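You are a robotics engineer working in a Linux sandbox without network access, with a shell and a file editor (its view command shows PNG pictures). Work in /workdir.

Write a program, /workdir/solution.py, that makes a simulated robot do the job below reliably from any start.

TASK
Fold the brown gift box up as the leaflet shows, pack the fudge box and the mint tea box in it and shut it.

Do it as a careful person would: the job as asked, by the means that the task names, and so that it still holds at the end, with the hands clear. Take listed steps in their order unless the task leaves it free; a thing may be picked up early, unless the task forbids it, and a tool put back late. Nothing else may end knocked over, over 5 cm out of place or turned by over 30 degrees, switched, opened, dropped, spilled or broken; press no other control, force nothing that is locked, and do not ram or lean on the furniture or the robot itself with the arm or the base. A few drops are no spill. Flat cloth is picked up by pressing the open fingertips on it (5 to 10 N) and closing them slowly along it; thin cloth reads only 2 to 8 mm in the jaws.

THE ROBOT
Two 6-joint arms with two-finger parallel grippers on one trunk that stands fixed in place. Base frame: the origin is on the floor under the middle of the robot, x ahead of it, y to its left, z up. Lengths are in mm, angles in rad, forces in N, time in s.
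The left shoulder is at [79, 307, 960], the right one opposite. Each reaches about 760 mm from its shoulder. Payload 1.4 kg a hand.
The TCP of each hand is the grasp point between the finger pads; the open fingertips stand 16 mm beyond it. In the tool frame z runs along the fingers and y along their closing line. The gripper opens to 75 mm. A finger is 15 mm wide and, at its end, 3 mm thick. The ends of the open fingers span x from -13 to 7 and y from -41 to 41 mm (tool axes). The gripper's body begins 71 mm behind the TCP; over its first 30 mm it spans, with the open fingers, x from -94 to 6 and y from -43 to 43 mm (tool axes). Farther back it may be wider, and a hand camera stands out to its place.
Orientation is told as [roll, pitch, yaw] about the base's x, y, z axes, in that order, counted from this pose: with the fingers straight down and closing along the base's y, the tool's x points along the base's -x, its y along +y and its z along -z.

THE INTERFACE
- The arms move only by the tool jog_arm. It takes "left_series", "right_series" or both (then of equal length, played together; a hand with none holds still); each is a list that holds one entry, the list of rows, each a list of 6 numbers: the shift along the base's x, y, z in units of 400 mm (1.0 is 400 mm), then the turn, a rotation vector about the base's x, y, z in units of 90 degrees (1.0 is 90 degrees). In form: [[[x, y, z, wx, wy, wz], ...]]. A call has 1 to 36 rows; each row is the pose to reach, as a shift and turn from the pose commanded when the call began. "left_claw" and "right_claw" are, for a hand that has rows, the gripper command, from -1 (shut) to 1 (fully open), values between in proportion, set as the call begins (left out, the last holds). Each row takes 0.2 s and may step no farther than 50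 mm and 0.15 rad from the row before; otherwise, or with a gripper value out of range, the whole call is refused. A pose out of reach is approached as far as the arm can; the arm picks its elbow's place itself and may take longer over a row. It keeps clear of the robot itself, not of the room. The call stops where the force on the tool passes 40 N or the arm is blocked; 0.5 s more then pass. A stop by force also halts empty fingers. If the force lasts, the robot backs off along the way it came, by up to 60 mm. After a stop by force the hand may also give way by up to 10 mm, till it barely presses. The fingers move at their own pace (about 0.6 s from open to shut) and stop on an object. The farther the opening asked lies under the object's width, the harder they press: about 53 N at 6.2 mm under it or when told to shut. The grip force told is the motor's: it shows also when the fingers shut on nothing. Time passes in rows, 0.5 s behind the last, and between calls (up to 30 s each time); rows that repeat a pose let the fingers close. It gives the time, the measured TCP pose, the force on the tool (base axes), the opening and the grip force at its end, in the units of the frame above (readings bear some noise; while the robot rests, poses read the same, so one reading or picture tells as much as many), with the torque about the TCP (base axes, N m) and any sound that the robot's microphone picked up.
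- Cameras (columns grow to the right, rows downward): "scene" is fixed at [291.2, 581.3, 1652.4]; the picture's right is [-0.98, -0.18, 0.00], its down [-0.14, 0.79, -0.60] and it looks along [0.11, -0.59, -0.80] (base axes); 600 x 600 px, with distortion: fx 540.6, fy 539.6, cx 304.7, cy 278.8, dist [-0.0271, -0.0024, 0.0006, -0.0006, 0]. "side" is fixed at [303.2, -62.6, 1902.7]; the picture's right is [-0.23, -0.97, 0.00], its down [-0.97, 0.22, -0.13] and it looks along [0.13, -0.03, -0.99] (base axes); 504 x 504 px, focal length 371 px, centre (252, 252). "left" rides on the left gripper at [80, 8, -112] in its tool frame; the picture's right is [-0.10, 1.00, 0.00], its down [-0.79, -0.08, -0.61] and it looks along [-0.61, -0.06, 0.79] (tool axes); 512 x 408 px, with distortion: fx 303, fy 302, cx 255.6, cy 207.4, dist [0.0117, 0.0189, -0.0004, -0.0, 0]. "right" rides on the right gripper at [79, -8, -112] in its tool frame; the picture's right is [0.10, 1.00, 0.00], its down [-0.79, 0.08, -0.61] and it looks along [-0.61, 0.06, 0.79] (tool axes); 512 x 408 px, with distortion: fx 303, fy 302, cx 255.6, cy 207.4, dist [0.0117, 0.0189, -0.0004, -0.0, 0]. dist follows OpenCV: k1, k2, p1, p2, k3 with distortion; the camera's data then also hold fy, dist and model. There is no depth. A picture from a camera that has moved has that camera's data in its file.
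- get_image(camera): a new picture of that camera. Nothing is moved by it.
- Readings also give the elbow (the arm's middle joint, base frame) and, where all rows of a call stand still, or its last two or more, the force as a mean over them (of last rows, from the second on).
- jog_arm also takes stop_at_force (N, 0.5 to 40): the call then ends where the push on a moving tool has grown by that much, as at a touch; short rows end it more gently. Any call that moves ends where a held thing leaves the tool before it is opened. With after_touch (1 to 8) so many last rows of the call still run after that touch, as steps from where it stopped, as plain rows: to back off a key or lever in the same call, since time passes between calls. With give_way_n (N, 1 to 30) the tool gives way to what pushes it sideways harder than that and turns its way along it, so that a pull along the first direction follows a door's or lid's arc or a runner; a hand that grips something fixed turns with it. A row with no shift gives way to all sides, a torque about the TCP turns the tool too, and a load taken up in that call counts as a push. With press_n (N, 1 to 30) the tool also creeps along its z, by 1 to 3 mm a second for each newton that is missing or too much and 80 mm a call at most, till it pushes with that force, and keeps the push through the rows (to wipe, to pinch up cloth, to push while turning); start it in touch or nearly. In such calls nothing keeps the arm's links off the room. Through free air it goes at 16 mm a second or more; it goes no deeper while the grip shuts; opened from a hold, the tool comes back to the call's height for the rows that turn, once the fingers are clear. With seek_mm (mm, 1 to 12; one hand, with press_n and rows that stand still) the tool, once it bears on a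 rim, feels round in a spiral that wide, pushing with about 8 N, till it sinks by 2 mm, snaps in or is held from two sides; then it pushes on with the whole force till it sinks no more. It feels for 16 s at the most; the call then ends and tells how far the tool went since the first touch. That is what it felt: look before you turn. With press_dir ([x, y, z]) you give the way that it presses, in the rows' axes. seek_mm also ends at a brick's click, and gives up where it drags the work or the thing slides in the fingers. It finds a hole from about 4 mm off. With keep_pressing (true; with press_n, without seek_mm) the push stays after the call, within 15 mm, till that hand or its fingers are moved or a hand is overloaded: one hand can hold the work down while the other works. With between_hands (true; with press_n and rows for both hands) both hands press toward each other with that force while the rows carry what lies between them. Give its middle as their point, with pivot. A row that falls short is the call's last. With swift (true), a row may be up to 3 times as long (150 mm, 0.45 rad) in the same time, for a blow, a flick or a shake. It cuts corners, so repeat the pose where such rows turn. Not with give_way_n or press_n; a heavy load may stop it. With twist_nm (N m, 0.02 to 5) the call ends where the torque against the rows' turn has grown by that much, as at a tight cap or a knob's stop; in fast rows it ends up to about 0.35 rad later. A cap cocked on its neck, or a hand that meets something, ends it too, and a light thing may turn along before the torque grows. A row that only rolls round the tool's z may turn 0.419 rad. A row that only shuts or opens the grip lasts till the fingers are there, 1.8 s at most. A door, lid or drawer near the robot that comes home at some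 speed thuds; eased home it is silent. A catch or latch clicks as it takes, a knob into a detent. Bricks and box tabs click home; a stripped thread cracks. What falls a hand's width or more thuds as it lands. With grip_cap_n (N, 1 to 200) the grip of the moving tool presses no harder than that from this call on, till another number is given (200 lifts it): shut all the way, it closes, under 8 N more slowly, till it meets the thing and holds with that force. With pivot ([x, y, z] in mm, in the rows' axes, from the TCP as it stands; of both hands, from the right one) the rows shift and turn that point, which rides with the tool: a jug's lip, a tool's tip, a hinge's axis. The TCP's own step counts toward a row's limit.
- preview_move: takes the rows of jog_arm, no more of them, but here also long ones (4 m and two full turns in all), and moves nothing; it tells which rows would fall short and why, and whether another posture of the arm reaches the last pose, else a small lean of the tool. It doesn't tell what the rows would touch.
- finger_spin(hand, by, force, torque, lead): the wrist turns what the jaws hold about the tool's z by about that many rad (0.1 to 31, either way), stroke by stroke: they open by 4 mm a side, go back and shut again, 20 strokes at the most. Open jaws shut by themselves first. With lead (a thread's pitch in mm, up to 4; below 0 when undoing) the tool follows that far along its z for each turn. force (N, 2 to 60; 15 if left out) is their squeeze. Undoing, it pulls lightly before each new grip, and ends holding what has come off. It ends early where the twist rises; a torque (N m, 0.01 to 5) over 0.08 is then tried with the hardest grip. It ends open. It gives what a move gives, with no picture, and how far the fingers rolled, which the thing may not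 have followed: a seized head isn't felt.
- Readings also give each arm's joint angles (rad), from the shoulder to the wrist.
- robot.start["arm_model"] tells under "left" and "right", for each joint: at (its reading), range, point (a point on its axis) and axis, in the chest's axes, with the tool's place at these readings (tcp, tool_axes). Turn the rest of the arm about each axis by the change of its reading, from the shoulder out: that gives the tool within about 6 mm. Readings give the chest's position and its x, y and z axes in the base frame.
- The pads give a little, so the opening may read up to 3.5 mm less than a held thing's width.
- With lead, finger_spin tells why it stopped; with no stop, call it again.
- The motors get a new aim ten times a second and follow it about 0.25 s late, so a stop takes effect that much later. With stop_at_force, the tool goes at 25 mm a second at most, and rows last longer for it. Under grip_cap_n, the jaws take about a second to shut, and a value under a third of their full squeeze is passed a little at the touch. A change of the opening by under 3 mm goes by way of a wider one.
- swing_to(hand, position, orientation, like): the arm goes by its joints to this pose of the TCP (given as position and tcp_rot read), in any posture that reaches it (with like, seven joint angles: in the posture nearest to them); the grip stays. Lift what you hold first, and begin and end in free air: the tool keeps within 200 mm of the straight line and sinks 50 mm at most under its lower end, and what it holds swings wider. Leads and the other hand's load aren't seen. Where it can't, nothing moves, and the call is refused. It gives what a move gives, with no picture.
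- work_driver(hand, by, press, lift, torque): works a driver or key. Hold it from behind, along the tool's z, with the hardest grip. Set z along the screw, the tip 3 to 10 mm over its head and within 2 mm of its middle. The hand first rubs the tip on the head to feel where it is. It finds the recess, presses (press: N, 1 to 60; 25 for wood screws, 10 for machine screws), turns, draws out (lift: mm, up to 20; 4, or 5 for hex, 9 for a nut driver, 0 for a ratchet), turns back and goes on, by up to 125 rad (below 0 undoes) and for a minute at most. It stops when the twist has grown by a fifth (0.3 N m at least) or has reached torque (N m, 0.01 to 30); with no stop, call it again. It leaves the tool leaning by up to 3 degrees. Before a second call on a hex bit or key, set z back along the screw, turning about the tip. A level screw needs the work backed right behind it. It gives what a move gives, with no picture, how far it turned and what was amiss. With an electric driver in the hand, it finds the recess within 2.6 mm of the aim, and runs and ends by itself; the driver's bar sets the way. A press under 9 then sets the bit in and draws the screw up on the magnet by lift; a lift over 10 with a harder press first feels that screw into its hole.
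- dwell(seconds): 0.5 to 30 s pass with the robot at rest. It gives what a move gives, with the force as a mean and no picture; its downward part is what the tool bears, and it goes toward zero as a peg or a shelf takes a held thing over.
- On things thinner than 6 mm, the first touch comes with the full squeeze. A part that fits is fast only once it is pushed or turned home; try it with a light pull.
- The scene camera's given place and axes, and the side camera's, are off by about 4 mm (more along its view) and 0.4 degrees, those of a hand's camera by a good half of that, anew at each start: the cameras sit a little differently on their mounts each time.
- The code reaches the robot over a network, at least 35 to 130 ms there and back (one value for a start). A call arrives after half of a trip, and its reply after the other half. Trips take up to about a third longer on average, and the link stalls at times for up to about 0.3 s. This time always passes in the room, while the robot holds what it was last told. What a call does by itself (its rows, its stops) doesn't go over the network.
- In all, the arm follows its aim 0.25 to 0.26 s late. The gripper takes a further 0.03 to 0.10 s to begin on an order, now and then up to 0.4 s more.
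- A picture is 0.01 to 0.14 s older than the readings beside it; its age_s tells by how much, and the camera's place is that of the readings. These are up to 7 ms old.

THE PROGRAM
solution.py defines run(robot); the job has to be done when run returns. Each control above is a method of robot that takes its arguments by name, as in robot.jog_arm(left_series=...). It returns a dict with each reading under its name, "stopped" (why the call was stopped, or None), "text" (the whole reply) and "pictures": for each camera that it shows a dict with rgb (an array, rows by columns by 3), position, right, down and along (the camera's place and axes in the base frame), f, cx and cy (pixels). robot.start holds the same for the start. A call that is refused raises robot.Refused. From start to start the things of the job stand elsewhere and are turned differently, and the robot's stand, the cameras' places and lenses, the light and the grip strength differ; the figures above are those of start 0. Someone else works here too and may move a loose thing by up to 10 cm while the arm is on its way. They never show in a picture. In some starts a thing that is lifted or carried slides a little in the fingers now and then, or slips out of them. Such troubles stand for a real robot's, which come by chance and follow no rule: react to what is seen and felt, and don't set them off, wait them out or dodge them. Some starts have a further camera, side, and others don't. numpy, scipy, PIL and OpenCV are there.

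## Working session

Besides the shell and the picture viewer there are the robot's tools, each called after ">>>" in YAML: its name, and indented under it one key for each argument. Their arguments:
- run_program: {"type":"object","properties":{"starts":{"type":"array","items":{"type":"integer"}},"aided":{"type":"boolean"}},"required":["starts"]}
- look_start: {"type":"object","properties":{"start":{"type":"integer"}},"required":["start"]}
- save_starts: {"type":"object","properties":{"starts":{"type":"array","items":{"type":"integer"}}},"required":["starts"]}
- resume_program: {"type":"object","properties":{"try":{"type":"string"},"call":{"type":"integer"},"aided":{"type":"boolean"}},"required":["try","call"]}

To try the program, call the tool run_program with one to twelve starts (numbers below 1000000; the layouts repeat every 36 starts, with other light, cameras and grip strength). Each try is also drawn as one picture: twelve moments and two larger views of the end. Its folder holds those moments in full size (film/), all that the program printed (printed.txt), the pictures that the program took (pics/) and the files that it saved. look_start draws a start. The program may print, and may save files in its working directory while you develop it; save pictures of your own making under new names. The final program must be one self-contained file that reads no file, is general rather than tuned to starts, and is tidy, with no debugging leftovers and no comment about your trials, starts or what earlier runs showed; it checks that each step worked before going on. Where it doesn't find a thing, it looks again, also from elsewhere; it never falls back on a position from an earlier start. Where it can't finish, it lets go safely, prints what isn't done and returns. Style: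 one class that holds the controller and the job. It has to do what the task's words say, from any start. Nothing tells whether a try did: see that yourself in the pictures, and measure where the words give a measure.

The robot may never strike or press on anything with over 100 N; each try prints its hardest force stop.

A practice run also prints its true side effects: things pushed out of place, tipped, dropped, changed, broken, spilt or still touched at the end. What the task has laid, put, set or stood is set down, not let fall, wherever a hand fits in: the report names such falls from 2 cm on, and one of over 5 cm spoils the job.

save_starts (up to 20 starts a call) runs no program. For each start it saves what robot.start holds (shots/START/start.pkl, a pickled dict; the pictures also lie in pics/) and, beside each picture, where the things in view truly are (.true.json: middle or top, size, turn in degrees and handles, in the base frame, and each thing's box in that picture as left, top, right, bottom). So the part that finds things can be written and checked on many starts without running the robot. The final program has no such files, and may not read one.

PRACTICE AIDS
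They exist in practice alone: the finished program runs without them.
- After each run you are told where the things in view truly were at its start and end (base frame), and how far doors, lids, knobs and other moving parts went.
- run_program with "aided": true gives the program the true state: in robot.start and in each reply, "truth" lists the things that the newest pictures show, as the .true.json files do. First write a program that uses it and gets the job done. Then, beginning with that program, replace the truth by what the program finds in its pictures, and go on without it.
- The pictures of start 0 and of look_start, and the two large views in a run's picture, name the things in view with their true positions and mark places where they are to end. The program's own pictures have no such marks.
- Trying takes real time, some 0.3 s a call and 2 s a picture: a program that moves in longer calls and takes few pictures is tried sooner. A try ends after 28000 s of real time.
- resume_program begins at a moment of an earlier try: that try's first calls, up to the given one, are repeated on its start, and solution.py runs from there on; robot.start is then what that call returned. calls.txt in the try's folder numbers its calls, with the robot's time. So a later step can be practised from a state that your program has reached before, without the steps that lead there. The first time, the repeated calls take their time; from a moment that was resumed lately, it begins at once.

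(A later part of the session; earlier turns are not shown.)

```bash
cd /workdir; cat tools/seg.py; for s in 1 4; do K='li=|tufl|bawa|liwi' python3 tools/seg.py 071 '16|17' '.' 165 $s | grep -v NOTE | sed 's/ R\[[^|]*g75[^|]*|/ |/'; done
```

```text
"""seg.py RUN step regex width starts... : lines of a step from dev.txt"""
import os,sys,glob,re
run,step,rx,w=sys.argv[1:5]
for d in sorted(glob.glob(f'/workdir/runs/{run}_start*'),key=lambda d:int(d.split('start')[-1].split('_')[0])):
    s=d.split('start')[-1]
    if len(sys.argv)>5 and s not in sys.argv[5:]: continue
    cur=None; out=[]
    for l in open(d+'/dev.txt'):
        m=re.match(r'== (\w+) ',l)
        if m: cur=m[1]
        if cur and re.fullmatch(step,cur) and re.search(rx,l):
            l=re.sub(r'\(the readings.*|; the commanded.*','',l.strip()).replace("NOTE ['stopped in",'').replace('the force on the tool passed its limit','force')
            l=re.sub(r' [LR]\[ *-?\d+ +(29\d|3\d\d) +1[789]\d\] e\[.*?\] a\d+ F\[.*?\] g[\d.]+','',l); l=re.sub(r'\[ +','[',re.sub(r' +',' ',l))
            if os.environ.get('K'): l=re.sub(r' (\w+)=-?[\d.]+',lambda m:m[0] if re.search(os.environ['K'],m[1]) else '',l)
            out.append(l[:int(w)])
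    if out: print('--',s); print('\n'.join(out))
-- 1
== 16 call 458 bawa=90 Lliwi=86 Rliwi=87 box[410, 5, 741]0/0
bend the tuck flap f[416, 47, 753]2/0 m[419, -36, 753]179/0
#463 EST 0.56 [406.7 -1.3 1. ] d[0.3 -0. 0.1] | bawa=90 Lliwi=86 Rliwi=87 box[410, 5, 741]0/0
#467 lid held L[69 37 224] e[-3 2 -7] a1 F[-1 -1 -1] g2.3 | bawa=90 Lliwi=86 Rliwi=87 box[411, 10, 743]0/1
#468 flap bent 76 L[9 37 197] e[1 2 -1] a1 F[-1 1 6] g2.3 | bawa=90 Lliwi=86 Rliwi=87 tufl=61 box[413, 7, 741]0/0
#470 flap b L[8 36 185] e[5 5 11] a2 F[-1 3 9] g26.3 | bawa=91 Lliwi=86 Rliwi=87 tufl=65 box[413, 7, 741]0/0
#471 flap 6.0 L[16 34 185] e[8 3 17] a4 F[-2 2 10] g26.3 | bawa=91 Lliwi=86 Rliwi=87 tufl=69 box[413, 7, 741]0/0
#472 flap 6.5 L[17 34 184] e[8 3 16] a4 F[-2 1 10] g26.2 | bawa=91 Lliwi=86 Rliwi=87 tufl=71 box[413, 7, 741]0/0
#473 flap 7.0 L[16 34 185] e[8 3 16] a4 F[-2 2 10] g26.2 | bawa=91 Lliwi=86 Rliwi=87 tufl=72 box[413, 7, 741]0/0
#474 flap 7.5 L[16 35 184] e[8 4 15] a4 F[-1 2 9] g26.3 | bawa=91 Lliwi=86 Rliwi=87 tufl=73 box[413, 7, 741]0/0
#475 row 2 (left hand): the arm was blocked (hand on something outside)
#476 flap 8.0 L[14 34 182] e[5 3 14] a4 F[-4 3 11] g26.4 | bawa=91 Lliwi=86 Rliwi=87 tufl=74 box[413, 7, 741]0/0
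#477 row 2 (left hand): the arm was blocked
#478 flap 8.5 L[13 34 174] e[4 3 5] a2 F[-2 1 8] g26.3 | bawa=91 Lliwi=86 Rliwi=87 tufl=101 box[413, 7, 741]0/0
#479 row 2 (left hand): the arm was blocked
#480 row 1 (left hand): the held thing left the tool
#481 flap 9.0 L[9 34 172] e[0 3 4] a2 F[-1 2 10] g26.3 | bawa=91 Lliwi=86 Rliwi=87 tufl=101 box[413, 7, 741]0/0
#482 flap 9.5 L[14 35 175] e[5 4 6] a2 F[-3 2 8] g26.3 | bawa=91 Lliwi=86 Rliwi=87 tufl=103 box[413, 7, 741]0/0
#484 row 4 (left hand): the held thing left the tool
#488 creased L[-25 100 198] e[-2 4 -9] a2 F[0 0 -1] g49.5 | bawa=91 Lliwi=86 Rliwi=86 tufl=60 box[413, 7, 741]0/0
#495 EST 0.53 [403.8 0.6 -2.6] d[-2.9 1.9 -3.6] | bawa=91 Lliwi=86 Rliwi=86 tufl=60 box[413, 7, 741]0/0
#500 EST 0.70 [410.2 0.6 0.7] d[6.4 0. 3.3] tufl=54 | bawa=91 Lliwi=86 Rliwi=86 tufl=60 box[413, 7, 741]0/0
== 17 call 501 bawa=91 Lliwi=86 Rliwi=86 tufl=60 box[413, 7, 741]0/0
shut the lid f[418, 49, 753]2/0 m[422, -33, 753]179/0
#506 EST 0.58 [409.4 0.8 0. ] d[-0.8 0.2 -0.7] | bawa=91 Lliwi=86 Rliwi=86 tufl=60 box[413, 7, 741]0/0
#511 EST 0.67 [410.2 0.5 0.8] d[0.8 -0.3 0.8] tufl=54 | bawa=91 Lliwi=86 Rliwi=86 tufl=60 box[413, 7, 741]0/0
#514 6 (65, 37) 58 0.0 L[49 16 220] e[3 -3 4] a1 F[5 -1 1] g57.7 | bawa=91 Lliwi=86 Rliwi=86 tufl=65 box[413, 7, 741]0/0
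#515 10 (90, 34) 58 0.1 L[46 14 202] e[6 -4 10] a3 F[-1 0 3] g57.4 | bawa=91 Lliwi=86 Rliwi=86 tufl=70 box[413, 7, 741]0/0
#516 9 (113, 36) 58 0.1 L[60 10 194] e[15 -8 20] a5 F[-3 -1 4] g57.4 | bawa=91 Lliwi=86 Rliwi=86 tufl=61 box[413, 7, 741]0/0
#517 FAIL tuck_in<shut_lid L[64 180 270] e[2 2 -4] a1 F[-3 0 -2] g74.6 | bawa=91 Lliwi=86 Rliwi=86 tufl=60 box[393, 9, 741]2/0
Trouble in the step "shut the lid": the tuck flap slipped from the fingers.
#526 EST 0.48 [390.2 2.3 1.6] d[-20. 1.7 0.8] | bawa=91 Lliwi=86 Rliwi=86 tufl=60 box[393, 9, 741]2/0
#531 EST 0.68 [389.1 2.5 2.2] d[-1.2 0.3 0.6] tufl=55 | bawa=91 Lliwi=86 Rliwi=86 tufl=60 box[393, 9, 741]2/0
#534 14 (65, 46) 58 0.1 L[15 16 216] e[0 -2 3] a1 F[0 1 2] g57.6 | bawa=91 Lliwi=86 Rliwi=86 tufl=66 box[393, 9, 741]2/0
#535 18 (90, 43) 58 0.0 L[9 15 185] e[-4 -3 1] a1 F[-4 2 2] g57.8 | bawa=91 Lliwi=86 Rliwi=86 tufl=91 box[393, 9, 741]2/0
#536 17 (113, 45) 58 1.4 L[21 20 159] e[-1 2 -5] a1 F[-4 1 0] g57.7 | bawa=91 Lliwi=86 Rliwi=86 tufl=111 box[393, 9, 741]2/0
#537 26 (118, 43) 43 51.7 L[22 19 159] e[15 2 9] a4 F[1 2 6] g53.7 | bawa=91 Lliwi=86 Rliwi=86 tufl=119 box[384, 10, 742]2/0
#538 FAIL tuck_in<shut_lid L[33 181 270] e[3 2 -3] a1 F[-1 0 -2] g75.0 | bawa=91 Lliwi=86 Rliwi=86 tufl=55 box[384, 10, 741]2/0
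Trouble in the step "shut the lid": the tuck flap slipped from the fingers.
#548 EST 0.62 [381.9 2.9 1.8] d[-7.2 0.4 -0.3] | bawa=91 Lliwi=86 Rliwi=86 tufl=55 box[384, 10, 741]2/0
#553 EST 0.68 [381.2 2.3 2.1] d[-0.7 -0.6 0.3] tufl=50 | bawa=91 Lliwi=86 Rliwi=86 tufl=55 box[384, 10, 741]2/0
#556 11 (65, 30) 58 0.1 L[39 17 214] e[-1 -1 2] a0 F[0 0 1] g57.8 | bawa=91 Lliwi=86 Rliwi=86 tufl=65 box[384, 9, 741]2/0
#557 15 (90, 27) 58 0.0 L[41 15 199] e[6 -3 8] a2 F[-2 0 1] g57.6 | bawa=91 Lliwi=86 Rliwi=86 tufl=66 box[384, 9, 741]2/0
#558 14 (113, 29) 58 0.2 L[50 19 173] e[9 1 -4] a2 F[-2 0 1] g57.6 | bawa=91 Lliwi=86 Rliwi=86 tufl=65 box[375, 11, 741]2/0
#559 23 (118, 43) 43 0.0 L[20 22 148] e[10 5 -5] a2 F[3 0 1] g43.7 | bawa=91 Lliwi=86 Rliwi=86 tufl=64 box[351, 10, 741]4/0
#560 FAIL tuck_in<shut_lid L[58 181 266] e[3 2 -5] a1 F[-2 0 -1] g75.1 | bawa=91 Lliwi=86 Rliwi=86 tufl=64 box[319, 6, 741]13/0
Trouble in the step "shut the lid": the tuck flap slipped from the fingers.
-- 4
== 16 call 485 bawa=86 Lliwi=84 Rliwi=86 box[397, -2, 741]-1/0
bend the tuck flap f[405, 41, 753]179/0 m[409, -43, 753]-1/0
#490 EST 0.64 [402. -0.8 -1. ] d[-0.4 0.5 0.2] | bawa=86 Lliwi=84 Rliwi=86 box[397, -2, 741]-1/0
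#494 lid held L[72 33 231] e[0 -2 0] a0 F[2 -2 1] g2.3 | bawa=86 Lliwi=84 Rliwi=86 box[397, -2, 741]-1/0
#495 flap bent 78 L[6 33 197] e[-1 -1 0] a1 F[-2 1 7] g2.3 | bawa=86 Lliwi=84 Rliwi=86 tufl=66 box[395, -1, 741]-2/0
#497 flap b L[6 34 179] e[2 3 6] a1 F[-1 2 8] g27.3 | bawa=87 Lliwi=84 Rliwi=86 tufl=79 box[395, -1, 741]-2/0
#498 flap 6.0 L[12 33 170] e[3 2 2] a1 F[-2 -1 6] g26.6 | bawa=87 Lliwi=84 Rliwi=86 tufl=104 box[395, -1, 741]-2/0
#503 creased L[-22 96 205] e[0 0 0] a0 F[1 -1 -2] g49.4 | bawa=87 Lliwi=84 Rliwi=86 tufl=60 box[395, -1, 741]-2/0
#508 EST 0.69 [395. -0.9 -0.9] d[-6.9 -0. 0.1] | bawa=87 Lliwi=84 Rliwi=86 tufl=60 box[395, -1, 741]-2/0
#513 EST 0.71 [396.9 -0.2 -2.2] d[1.9 0.7 -1.3] tufl=58 | bawa=87 Lliwi=84 Rliwi=86 tufl=60 box[395, -1, 741]-2/0
== 17 call 514 bawa=87 Lliwi=84 Rliwi=86 tufl=60 box[395, -1, 741]-2/0
shut the lid f[404, 42, 753]178/0 m[406, -42, 753]-2/0
#519 EST 0.63 [397.6 -0.5 -1.7] d[0.7 -0.3 0.5] | bawa=87 Lliwi=84 Rliwi=86 tufl=60 box[395, -1, 741]-2/0
#524 EST 0.69 [396.9 -0.2 -2.2] d[-0.7 0.3 -0.5] tufl=58 | bawa=87 Lliwi=84 Rliwi=86 tufl=60 box[395, -1, 741]-2/0
#527 2 (65, 37) 58 0.1 L[57 17 222] e[2 -1 5] a1 F[2 -1 1] g57.4 | bawa=87 Lliwi=84 Rliwi=86 tufl=63 box[395, -1, 741]-2/0
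#528 6 (90, 34) 58 0.1 L[53 15 202] e[6 -3 9] a2 F[-3 0 4] g57.4 | bawa=89 Lliwi=84 Rliwi=86 tufl=70 box[395, -1, 741]-2/0
#529 5 (113, 36) 58 0.0 L[60 19 169] e[8 1 -6] a2 F[-4 1 0] g57.4 | bawa=91 Lliwi=84 Rliwi=86 tufl=60 box[379, 1, 742]1/0
#530 14 (118, 43) 43 0.0 L[31 25 147] e[6 7 -14] a2 F[4 0 1] g43.3 | bawa=91 Lliwi=84 Rliwi=86 tufl=60 box[356, 0, 741]6/0
#531 FAIL tuck_in<shut_lid L[67 180 271] e[2 1 -3] a1 F[-4 0 -1] g75.0 | bawa=91 Lliwi=84 Rliwi=86 tufl=60 box[335, -3, 741]8/0
Trouble in the step "shut the lid": the tuck flap slipped from the fingers.
#540 EST 0.46 [325.6 -3.1 7.7] d[-71.4 -2.9 9.9] | bawa=91 Lliwi=84 Rliwi=86 tufl=60 box[335, -3, 741]8/0
#544 held L[-65 47 34] e[0 2 -1] a1 F[-1 1 8] g2.3 | bawa=91 Lliwi=84 Rliwi=86 tufl=72 box[398, -2, 741]1/0
#552 EST 0.58 [392.7 -0.8 0.9] d[-7.3 -0.8 0.9] | bawa=91 Lliwi=84 Rliwi=86 tufl=60 box[398, -1, 741]1/0
#557 EST 0.63 [398.2 -1.9 1. ] d[5.5 -1.1 0.1] tufl=57 | bawa=91 Lliwi=84 Rliwi=86 tufl=60 box[398, -1, 741]1/0
#560 5 (65, 46) 58 0.1 L[40 16 223] e[1 -2 3] a1 F[2 0 0] g57.7 | bawa=91 Lliwi=84 Rliwi=86 tufl=63 box[398, -1, 741]1/0
#561 9 (90, 43) 58 0.1 L[30 17 194] e[-2 -1 2] a1 F[-3 1 2] g57.7 | bawa=91 Lliwi=84 Rliwi=86 tufl=89 box[398, -1, 741]1/0
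#562 8 (113, 45) 58 0.6 L[33 18 166] e[-5 0 -4] a1 F[-5 0 2] g58.2 | bawa=91 Lliwi=84 Rliwi=86 tufl=119 box[398, -1, 741]1/0
#563 17 (118, 43) 43 6.0 L[26 19 158] e[6 1 0] a1 F[2 -1 4] g45.1 | bawa=91 Lliwi=84 Rliwi=86 tufl=128 box[397, -1, 741]1/0
#564 24 (118, 43) 43 2.5 L[15 20 150] e[6 2 -2] a1 F[4 0 4] g41.4 | bawa=91 Lliwi=84 Rliwi=86 tufl=133 box[394, -1, 741]2/0
#565 38 (118, 43) 43 1.3 L[-4 20 137] e[6 2 1] a1 F[3 -2 3] g41.1 | bawa=91 Lliwi=84 Rliwi=86 tufl=139 box[382, -1, 741]3/0
#566 52 (118, 43) 43 4.5 L[-17 19 122] e[7 2 7] a2 F[1 0 2] g40.5 | bawa=91 Lliwi=86 Rliwi=86 tufl=140 box[368, -1, 741]1/0
#567 62 (118, 43) 43 23.0 L[-25 19 106] e[7 1 7] a2 F[-1 -1 6] g43.9 | bawa=91 Lliwi=87 Rliwi=87 tufl=133 box[364, -2, 741]0/0
#568 FAIL tuck_in<shut_lid L[57 180 274] e[2 2 -3] a1 F[-4 -2 -2] g75.0 | bawa=91 Lliwi=84 Rliwi=86 tufl=65 box[383, -1, 741]3/0
Trouble in the step "shut the lid": the tuck flap slipped from the fingers.
#577 EST 0.58 [383. 0.3 3.6] d[-15.3 2.2 2.6] | bawa=91 Lliwi=84 Rliwi=86 tufl=65 box[383, -1, 741]3/0
#582 EST 0.61 [383.4 -0.7 3.8] d[0.4 -1. 0.2] tufl=68 | bawa=91 Lliwi=84 Rliwi=86 tufl=65 box[383, -1, 741]3/0
#585 20 (65, 30) 58 0.1 L[18 18 208] e[1 0 2] a0 F[1 1 2] g58.1 | bawa=91 Lliwi=84 Rliwi=86 tufl=76 box[383, -1, 741]3/0
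#586 24 (90, 27) 58 0.0 L[10 20 178] e[-6 2 -7] a1 F[-3 1 0] g58.1 | bawa=91 Lliwi=84 Rliwi=86 tufl=102 box[383, -1, 741]3/0
#587 23 (113, 29) 58 0.1 L[25 23 163] e[1 6 -8] a2 F[-3 1 0] g58.1 | bawa=91 Lliwi=84 Rliwi=86 tufl=115 box[394, 0, 741]2/0
#588 32 (118, 43) 43 1.1 L[6 21 145] e[9 3 1] a2 F[2 -1 3] g43.2 | bawa=91 Lliwi=86 Rliwi=86 tufl=119 box[394, 0, 741]2/0
#589 38 (118, 43) 43 1.5 L[-8 21 132] e[2 3 -4] a1 F[3 0 3] g43.3 | bawa=91 Lliwi=88 Rliwi=88 tufl=115 box[393, 0, 741]2/0
#590 52 (118, 43) 43 1.5 L[-26 23 109] e[-2 6 -6] a2 F[1 1 3] g43.3 | bawa=91 Lliwi=88 Rliwi=88 tufl=112 box[388, 1, 741]2/0
#591 62 (118, 43) 43 1.1 L[-36 24 88] e[-5 7 -11] a3 F[0 0 3] g43.2 | bawa=91 Lliwi=89 Rliwi=89 tufl=107 box[388, 1, 741]2/0
#592 71 (118, 43) 43 0.0 L[-32 19 86] e[3 2 3] a1 F[0 0 5] g43.2 | bawa=91 Lliwi=89 Rliwi=89 tufl=112 box[392, -1, 741]2/0
#594 taken L[-32 19 86] e[3 1 3] a1 F[0 1 5] g42.8 R[-23 52 98] e[6 1 0] a1 F[2 0 4] g0.1 | bawa=91 Lliwi=89 Rliwi=89 tufl=114 box[393, -1, 741]2/0
#595 let go L[-75 61 121] e[1 -2 4] a1 F[2 0 -1] g48.9 R[-23 52 97] e[6 2 -1] a1 F[1 -1 3] g0.1 | bawa=91 Lliwi=89 Rliwi=89 tufl=100 box[392, -1, 741]2/0
#596 shut L[-76 62 119] e[0 0 2] a0 F[2 -2 -1] g48.9 R[-33 57 72] e[1 6 1] a1 F[-1 3 13] g0.1 | bawa=91 Lliwi=89 Rliwi=89 tufl=89 box[391, -2, 741]2/0
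#598 off L[-77 64 118] e[-1 1 1] a0 F[2 -1 -2] g48.9 R[-31 54 119] e[3 3 -3] a1 F[-1 0 -1] g0.1 | bawa=91 Lliwi=89 Rliwi=89 tufl=89 box[391, -2, 741]2/0
#605 EST 0.57 [387.4 10.2 2. ] d[4.1 10.8 -1.8] | bawa=91 Lliwi=89 Rliwi=89 tufl=89 box[391, -2, 741]2/0
#605 SHOWS lid 0.88 true 90.9
```

```bash
cd /workdir && K='^li$|tufl|bawa' python3 tools/seg.py 071 '16|17' 'flap|EST.*tufl=.*\||#\d+ -?\d+ \(|taken|let go' 135 2 6 7 8 | grep -v "NOTE\|bend the\|^#... EST.*\] |"; K='^li$|tufl|bawa' python3 tools/seg.py 071 '16|17' 'flap|EST.*tufl=.*\||#\d+ -?\d+ \(' 150 1 4 | grep -v "NOTE\|bend the\|^#... EST.*\] |" | sed 's/ L\[.*|/ |/'
```

```text
-- 2
#512 flap bent 76 L[10 36 201] e[2 1 3] a1 F[0 2 6] g2.3 | bawa=87 li=12 tufl=67 box[401, 3, 741]-1/0
#514 flap b L[10 36 185] e[7 5 11] a3 F[-1 2 8] g26.2 | bawa=87 li=10 tufl=78 box[401, 3, 741]-1/0
#515 flap 6.0 L[17 36 176] e[8 5 8] a3 F[-1 2 7] g26.1 | bawa=87 li=8 tufl=102 box[401, 3, 741]-1/0
#516 flap 6.5 L[14 35 175] e[5 4 6] a2 F[-1 1 4] g26.1 | bawa=87 li=9 tufl=108 box[401, 3, 741]-1/0
#517 flap 7.0 L[13 36 171] e[5 5 2] a2 F[-1 1 7] g26.2 | bawa=87 li=10 tufl=116 box[401, 3, 741]-1/0
#518 flap 7.5 L[13 35 170] e[4 4 1] a2 F[-1 1 7] g26.4 | bawa=87 li=10 tufl=117 box[401, 3, 741]-1/0
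#536 EST 0.68 [400.9 -1.2 -0.3] d[-1. -0.4 0.1] li=0 tufl=65 | bawa=87 tufl=69 box[401, 3, 741]-1/0
#547 EST 0.70 [401.4 -0.2 -0.1] d[-1.3 1.2 -0. ] li=0 tufl=64 | bawa=87 tufl=69 box[401, 3, 741]-1/0
#550 0 (65, 37) 58 0.1 L[60 18 220] e[1 0 3] a0 F[3 0 1] g57.6 | bawa=87 li=3 tufl=70 box[401, 3, 741]-1/0
#551 4 (90, 34) 58 0.1 L[50 18 197] e[-1 0 3] a1 F[-3 1 2] g57.6 | bawa=87 li=6 tufl=93 box[401, 3, 741]-1/0
#552 3 (113, 36) 58 0.6 L[51 19 171] e[-4 1 -5] a1 F[-5 0 2] g57.8 | bawa=87 tufl=120 box[401, 3, 741]-1/0
#554 12 (118, 43) 43 1.9 L[33 19 161] e[6 2 -1] a1 F[1 1 3] g43.0 | bawa=88 li=8 tufl=128 box[401, 3, 741]-1/0
#555 24 (118, 43) 43 1.8 L[7 21 150] e[-2 3 -2] a1 F[3 -1 6] g43.1 | bawa=91 li=19 tufl=129 box[398, 4, 741]0/0
#556 38 (118, 43) 43 2.9 L[-12 20 133] e[-2 3 -3] a1 F[1 0 4] g43.1 | bawa=91 li=34 tufl=130 box[398, 4, 741]0/0
#557 52 (118, 43) 43 2.5 L[-27 21 112] e[-3 4 -3] a1 F[1 1 4] g43.1 | bawa=91 li=49 tufl=129 box[398, 4, 741]0/0
#558 62 (118, 43) 43 2.3 L[-36 21 90] e[-5 3 -9] a2 F[1 0 2] g43.2 | bawa=91 li=66 tufl=127 box[398, 4, 741]0/0
#559 71 (118, 43) 43 0.3 L[-37 19 80] e[-2 2 -4] a1 F[-1 0 6] g42.7 | bawa=91 li=72 tufl=126 box[402, 2, 741]0/0
#561 taken L[-37 19 80] e[-1 2 -3] a1 F[-1 0 6] g42.6 R[-21 52 100] e[8 1 2] a2 F[1 0 4] g0.2 | bawa=91 li=72 tufl=127 box[402, 2, 741]
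#562 let go L[-77 62 120] e[0 0 2] a1 F[2 -1 -1] g49.5 R[-21 52 99] e[7 1 1] a2 F[1 0 2] g0.2 | bawa=91 li=71 tufl=102 box[397, 6, 741]
-- 6
#497 flap bent 76 L[8 35 201] e[1 0 2] a1 F[-1 2 6] g2.2 | bawa=87 li=13 tufl=66 box[397, -8, 741]-2/0
#499 flap b L[6 35 176] e[3 4 2] a1 F[-1 1 6] g26.1 | bawa=87 li=12 tufl=92 box[397, -8, 741]-2/0
#500 flap 6.0 L[12 35 166] e[3 4 -3] a1 F[-2 2 7] g26.1 | bawa=87 li=11 tufl=114 box[397, -8, 741]-2/0
#515 EST 0.63 [402.6 -0.5 -1.6] d[0.5 0.1 0.1] li=1 tufl=65 | bawa=87 li=2 tufl=67 box[397, -8, 741]-2/0
#526 EST 0.64 [402.7 -0.2 -1.6] d[0. 0.2 0.1] li=1 tufl=65 | bawa=87 li=2 tufl=67 box[397, -8, 741]-2/0
#529 1 (65, 37) 58 0.0 L[60 17 220] e[2 -1 3] a1 F[4 -1 1] g57.4 | bawa=87 li=3 tufl=69 box[397, -8, 741]-2/0
#530 5 (90, 34) 58 0.1 L[48 18 196] e[-2 0 1] a1 F[-2 1 2] g57.4 | bawa=87 li=7 tufl=94 box[397, -8, 741]-2/0
#531 4 (113, 36) 58 0.7 L[49 18 172] e[-5 1 -4] a1 F[-6 0 1] g57.7 | bawa=87 tufl=118 box[397, -8, 741]-2/0
#533 13 (118, 43) 43 2.5 L[32 18 162] e[5 0 0] a1 F[3 0 4] g43.2 | bawa=89 li=10 tufl=126 box[398, -9, 741]-1/0
#535 24 (118, 43) 43 1.5 L[5 19 151] e[-4 2 -1] a2 F[2 -1 6] g42.9 | bawa=91 li=18 tufl=130 box[388, -7, 741]-2/0
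#536 38 (118, 43) 43 1.4 L[-13 19 135] e[-3 1 -1] a1 F[1 0 5] g42.9 | bawa=91 li=32 tufl=131 box[388, -7, 741]-2/0
#537 52 (118, 43) 43 2.0 L[-27 19 116] e[-3 2 1] a1 F[0 0 5] g42.9 | bawa=91 li=47 tufl=131 box[388, -7, 741]-2/0
#538 62 (118, 43) 43 3.0 L[-34 19 95] e[-3 2 -4] a2 F[0 1 3] g43.1 | bawa=91 li=61 tufl=132 box[388, -7, 741]-2/0
#539 71 (118, 43) 43 1.0 L[-39 20 78] e[-4 3 -6] a2 F[-1 0 5] g42.7 | bawa=91 li=73 tufl=130 box[388, -7, 741]-2/0
#541 taken L[-38 21 78] e[-3 3 -6] a2 F[-1 0 4] g42.6 R[-31 55 96] e[-2 4 -2] a1 F[0 2 6] g0.1 | bawa=91 li=75 tufl=132 box[389, -7, 74
#542 let go L[-74 60 124] e[2 -2 6] a1 F[1 -1 -1] g48.7 R[-28 53 96] e[1 2 -2] a1 F[1 0 3] g0.1 | bawa=91 li=74 tufl=100 box[394, -6, 7
-- 7
#529 flap bent 80 L[6 34 197] e[0 -1 1] a1 F[1 1 5] g2.2 | bawa=86 li=15 tufl=69 box[399, 1, 741]-2/0
#531 flap b L[9 34 182] e[5 3 9] a3 F[-2 1 8] g26.8 | bawa=87 li=11 tufl=78 box[399, 1, 741]-2/0
#532 flap 6.0 L[15 34 177] e[5 3 9] a3 F[-1 0 8] g26.8 | bawa=87 li=8 tufl=94 box[399, 1, 741]-2/0
#533 flap 6.5 L[12 35 172] e[2 4 4] a2 F[0 0 6] g26.8 | bawa=87 li=11 tufl=107 box[399, 1, 741]-2/0
#534 flap 7.0 L[12 35 168] e[3 4 -1] a1 F[-1 1 5] g26.8 | bawa=87 li=11 tufl=116 box[399, 1, 741]-2/0
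#549 EST 0.72 [397.8 -1.4 -2.2] d[-2.3 1.2 0.2] li=-1 tufl=55 | bawa=87 tufl=57 box[399, 1, 741]-2/0
#560 EST 0.71 [397.9 -1.4 -2.2] d[-1. 1.9 0.5] li=-1 tufl=55 | bawa=87 tufl=57 box[399, 1, 741]-2/0
#563 -1 (65, 37) 58 0.1 L[64 17 221] e[0 -1 3] a1 F[3 0 2] g58.1 | bawa=87 li=3 tufl=67 box[399, 1, 741]-2/0
#564 3 (90, 34) 58 0.5 L[50 19 196] e[-5 1 2] a1 F[-5 1 1] g58.1 | bawa=87 li=6 tufl=95 box[399, 1, 741]-2/0
#565 2 (113, 36) 58 1.0 L[54 18 172] e[-4 0 -4] a1 F[-7 1 2] g58.3 | bawa=87 tufl=122 box[399, 1, 741]-2/0
#566 11 (118, 43) 43 1.2 L[35 19 161] e[4 1 -2] a1 F[2 1 3] g43.4 | bawa=88 li=7 tufl=131 box[397, 2, 741]-2/0
#567 24 (118, 43) 43 1.6 L[6 20 149] e[-3 2 -3] a1 F[3 0 4] g43.1 | bawa=91 li=18 tufl=134 box[389, 3, 741]-2/0
#568 38 (118, 43) 43 1.7 L[-10 19 134] e[0 2 -2] a0 F[2 0 4] g43.0 | bawa=91 li=31 tufl=134 box[389, 3, 741]-2/0
#569 52 (118, 43) 43 2.0 L[-24 19 115] e[0 2 0] a0 F[1 -1 3] g43.0 | bawa=91 li=45 tufl=135 box[389, 3, 741]-2/0
#570 62 (118, 43) 43 2.8 L[-32 19 97] e[-1 1 -2] a1 F[0 0 2] g43.0 | bawa=91 li=59 tufl=134 box[389, 3, 741]-2/0
#572 71 (118, 43) 43 1.2 L[-37 19 78] e[-2 1 -5] a1 F[-1 1 5] g42.9 | bawa=91 li=72 tufl=132 box[391, 2, 741]-2/0
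#574 taken L[-37 19 78] e[-2 2 -5] a1 F[0 0 4] g42.5 R[-32 55 97] e[-3 4 -1] a2 F[-1 2 6] g0.1 | bawa=91 li=74 tufl=134 box[391, 2, 741
#575 let go L[-78 59 121] e[-2 -4 3] a1 F[0 -1 0] g48.4 R[-30 52 98] e[-1 1 0] a1 F[1 0 3] g0.1 | bawa=91 li=74 tufl=100 box[394, 5, 74
-- 8
#560 flap bent 76 L[9 35 202] e[1 0 3] a1 F[0 1 6] g2.2 | bawa=86 li=15 tufl=65 box[397, -6, 741]4/0
#562 flap b L[8 34 182] e[5 3 8] a2 F[-1 0 7] g26.2 | bawa=87 li=13 tufl=86 box[397, -6, 741]4/0
#563 flap 6.0 L[13 35 169] e[4 4 0] a1 F[-2 1 7] g26.2 | bawa=87 li=12 tufl=114 box[397, -6, 741]4/0
#578 EST 0.62 [399.6 -7.6 3.9] d[2.6 1. 0.6] li=2 tufl=65 | bawa=87 li=3 tufl=67 box[397, -6, 741]4/0
#589 EST 0.62 [399.6 -7.7 4. ] d[0.1 1.3 0.3] li=2 tufl=66 | bawa=87 li=3 tufl=67 box[397, -6, 741]4/0
#592 2 (65, 37) 58 0.1 L[58 17 219] e[1 -1 1] a1 F[1 -1 0] g57.9 | bawa=87 li=6 tufl=72 box[397, -6, 741]4/0
#593 6 (90, 34) 58 0.1 L[46 17 195] e[-3 -1 1] a1 F[-4 1 2] g57.9 | bawa=87 li=8 tufl=96 box[397, -6, 741]4/0
#594 5 (113, 36) 58 0.3 L[51 19 173] e[-2 1 -3] a1 F[-4 0 1] g57.6 | bawa=87 li=4 tufl=119 box[397, -6, 741]4/0
#597 14 (118, 43) 43 2.7 L[35 17 165] e[9 0 4] a2 F[-1 1 5] g43.1 | bawa=88 li=10 tufl=126 box[397, -6, 741]4/0
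#599 24 (118, 43) 43 3.1 L[9 17 151] e[-1 -1 -1] a0 F[4 -1 3] g43.3 | bawa=91 li=21 tufl=128 box[395, -6, 741]4/0
#600 38 (118, 43) 43 2.2 L[-10 17 135] e[0 0 -1] a0 F[3 -1 4] g43.3 | bawa=91 li=36 tufl=128 box[395, -6, 741]4/0
#601 52 (118, 43) 43 2.7 L[-24 18 115] e[0 1 0] a1 F[2 0 2] g43.3 | bawa=91 li=51 tufl=127 box[394, -5, 741]4/0
#602 62 (118, 43) 43 2.6 L[-36 18 92] e[-5 1 -7] a2 F[1 -1 2] g43.3 | bawa=91 li=67 tufl=123 box[394, -5, 741]4/0
#603 71 (118, 43) 43 0.0 L[-35 17 84] e[0 -1 1] a1 F[-1 0 6] g43.1 | bawa=91 li=72 tufl=123 box[399, -6, 741]4/0
#605 taken L[-35 16 84] e[0 -1 1] a0 F[-1 0 5] g42.6 R[-19 49 101] e[10 -2 3] a2 F[0 1 5] g0.1 | bawa=91 li=72 tufl=123 box[399, -6, 74
#606 let go L[-76 60 120] e[0 -2 2] a1 F[1 -1 -2] g49.4 R[-20 50 100] e[9 -1 2] a2 F[1 0 3] g0.1 | bawa=91 li=71 tufl=100 box[393, -2, 
-- 1
#468 flap bent 76 | bawa=90 li=14 tufl=61 box[413, 7, 741]0/0
#470 flap b | bawa=91 li=13 tufl=65 box[413, 7, 741]0/0
#471 flap 6.0 | bawa=91 li=10 tufl=69 box[413, 7, 741]0/0
#472 flap 6.5 | bawa=91 li=10 tufl=71 box[413, 7, 741]0/0
#473 flap 7.0 | bawa=91 li=10 tufl=72 box[413, 7, 741]0/0
#474 flap 7.5 | bawa=91 li=10 tufl=73 box[413, 7, 741]0/0
#476 flap 8.0 | bawa=91 li=11 tufl=74 box[413, 7, 741]0/0
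#478 flap 8.5 | bawa=91 li=12 tufl=101 box[413, 7, 741]0/0
#481 flap 9.0 | bawa=91 li=14 tufl=101 box[413, 7, 741]0/0
#482 flap 9.5 | bawa=91 li=12 tufl=103 box[413, 7, 741]0/0
#500 EST 0.70 [410.2 0.6 0.7] d[6.4 0. 3.3] li=6 tufl=54 | bawa=91 tufl=60 box[413, 7, 741]0/0
#511 EST 0.67 [410.2 0.5 0.8] d[0.8 -0.3 0.8] li=6 tufl=54 | bawa=91 tufl=60 box[413, 7, 741]0/0
#514 6 (65, 37) 58 0.0 | bawa=91 li=4 tufl=65 box[413, 7, 741]0/0
#515 10 (90, 34) 58 0.1 | bawa=91 li=13 tufl=70 box[413, 7, 741]0/0
#516 9 (113, 36) 58 0.1 | bawa=91 li=14 tufl=61 box[413, 7, 741]0/0
Trouble in the step "shut the lid": the tuck flap slipped from the fingers.
#531 EST 0.68 [389.1 2.5 2.2] d[-1.2 0.3 0.6] li=14 tufl=55 | bawa=91 li=9 tufl=60 box[393, 9, 741]2/0
#534 14 (65, 46) 58 0.1 | bawa=91 li=12 tufl=66 box[393, 9, 741]2/0
#535 18 (90, 43) 58 0.0 | bawa=91 li=18 tufl=91 box[393, 9, 741]2/0
#536 17 (113, 45) 58 1.4 | bawa=91 li=8 tufl=111 box[393, 9, 741]2/0
#537 26 (118, 43) 43 51.7 | bawa=91 li=3 tufl=119 box[384, 10, 742]2/0
Trouble in the step "shut the lid": the tuck flap slipped from the fingers.
#553 EST 0.68 [381.2 2.3 2.1] d[-0.7 -0.6 0.3] li=11 tufl=50 | bawa=91 li=6 tufl=55 box[384, 10, 741]2/0
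#556 11 (65, 30) 58 0.1 | bawa=91 li=10 tufl=65 box[384, 9, 741]2/0
#557 15 (90, 27) 58 0.0 | bawa=91 li=20 tufl=66 box[384, 9, 741]2/0
#558 14 (113, 29) 58 0.2 | bawa=91 li=18 tufl=65 box[375, 11, 741]2/0
#559 23 (118, 43) 43 0.0 | bawa=91 li=22 tufl=64 box[351, 10, 741]4/0
Trouble in the step "shut the lid": the tuck flap slipped from the fingers.
-- 4
#495 flap bent 78 | bawa=86 li=16 tufl=66 box[395, -1, 741]-2/0
#497 flap b | bawa=87 li=14 tufl=79 box[395, -1, 741]-2/0
#498 flap 6.0 | bawa=87 li=11 tufl=104 box[395, -1, 741]-2/0
#513 EST 0.71 [396.9 -0.2 -2.2] d[1.9 0.7 -1.3] li=2 tufl=58 | bawa=87 li=4 tufl=60 box[395, -1, 741]-2/0
#524 EST 0.69 [396.9 -0.2 -2.2] d[-0.7 0.3 -0.5] li=2 tufl=58 | bawa=87 li=4 tufl=60 box[395, -1, 741]-2/0
#527 2 (65, 37) 58 0.1 | bawa=87 li=6 tufl=63 box[395, -1, 741]-2/0
#528 6 (90, 34) 58 0.1 | bawa=89 li=14 tufl=70 box[395, -1, 741]-2/0
#529 5 (113, 36) 58 0.0 | bawa=91 li=9 tufl=60 box[379, 1, 742]1/0
#530 14 (118, 43) 43 0.0 | bawa=91 li=8 tufl=60 box[356, 0, 741]6/0
Trouble in the step "shut the lid": the tuck flap slipped from the fingers.
#557 EST 0.63 [398.2 -1.9 1. ] d[5.5 -1.1 0.1] li=5 tufl=57 | bawa=91 tufl=60 box[398, -1, 741]1/0
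#560 5 (65, 46) 58 0.1 | bawa=91 li=6 tufl=63 box[398, -1, 741]1/0
#561 9 (90, 43) 58 0.1 | bawa=91 li=11 tufl=89 box[398, -1, 741]1/0
#562 8 (113, 45) 58 0.6 | bawa=91 li=4 tufl=119 box[398, -1, 741]1/0
#563 17 (118, 43) 43 6.0 | bawa=91 li=9 tufl=128 box[397, -1, 741]1/0
#564 24 (118, 43) 43 2.5 | bawa=91 li=16 tufl=133 box[394, -1, 741]2/0
#565 38 (118, 43) 43 1.3 | bawa=91 li=24 tufl=139 box[382, -1, 741]3/0
#566 52 (118, 43) 43 4.5 | bawa=91 li=29 tufl=140 box[368, -1, 741]1/0
#567 62 (118, 43) 43 23.0 | bawa=91 li=38 tufl=133 box[364, -2, 741]0/0
Trouble in the step "shut the lid": the tuck flap slipped from the fingers.
#582 EST 0.61 [383.4 -0.7 3.8] d[0.4 -1. 0.2] li=20 tufl=68 | bawa=91 li=16 tufl=65 box[383, -1, 741]3/0
#585 20 (65, 30) 58 0.1 | bawa=91 li=17 tufl=76 box[383, -1, 741]3/0
#586 24 (90, 27) 58 0.0 | bawa=91 li=20 tufl=102 box[383, -1, 741]3/0
#587 23 (113, 29) 58 0.1 | bawa=91 li=15 tufl=115 box[394, 0, 741]2/0
#588 32 (118, 43) 43 1.1 | bawa=91 li=31 tufl=119 box[394, 0, 741]2/0
#589 38 (118, 43) 43 1.5 | bawa=91 li=43 tufl=115 box[393, 0, 741]2/0
#590 52 (118, 43) 43 1.5 | bawa=91 li=58 tufl=112 box[388, 1, 741]2/0
#591 62 (118, 43) 43 1.1 | bawa=91 li=70 tufl=107 box[388, 1, 741]2/0
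#592 71 (118, 43) 43 0.0 | bawa=91 li=70 tufl=112 box[392, -1, 741]2/0
```

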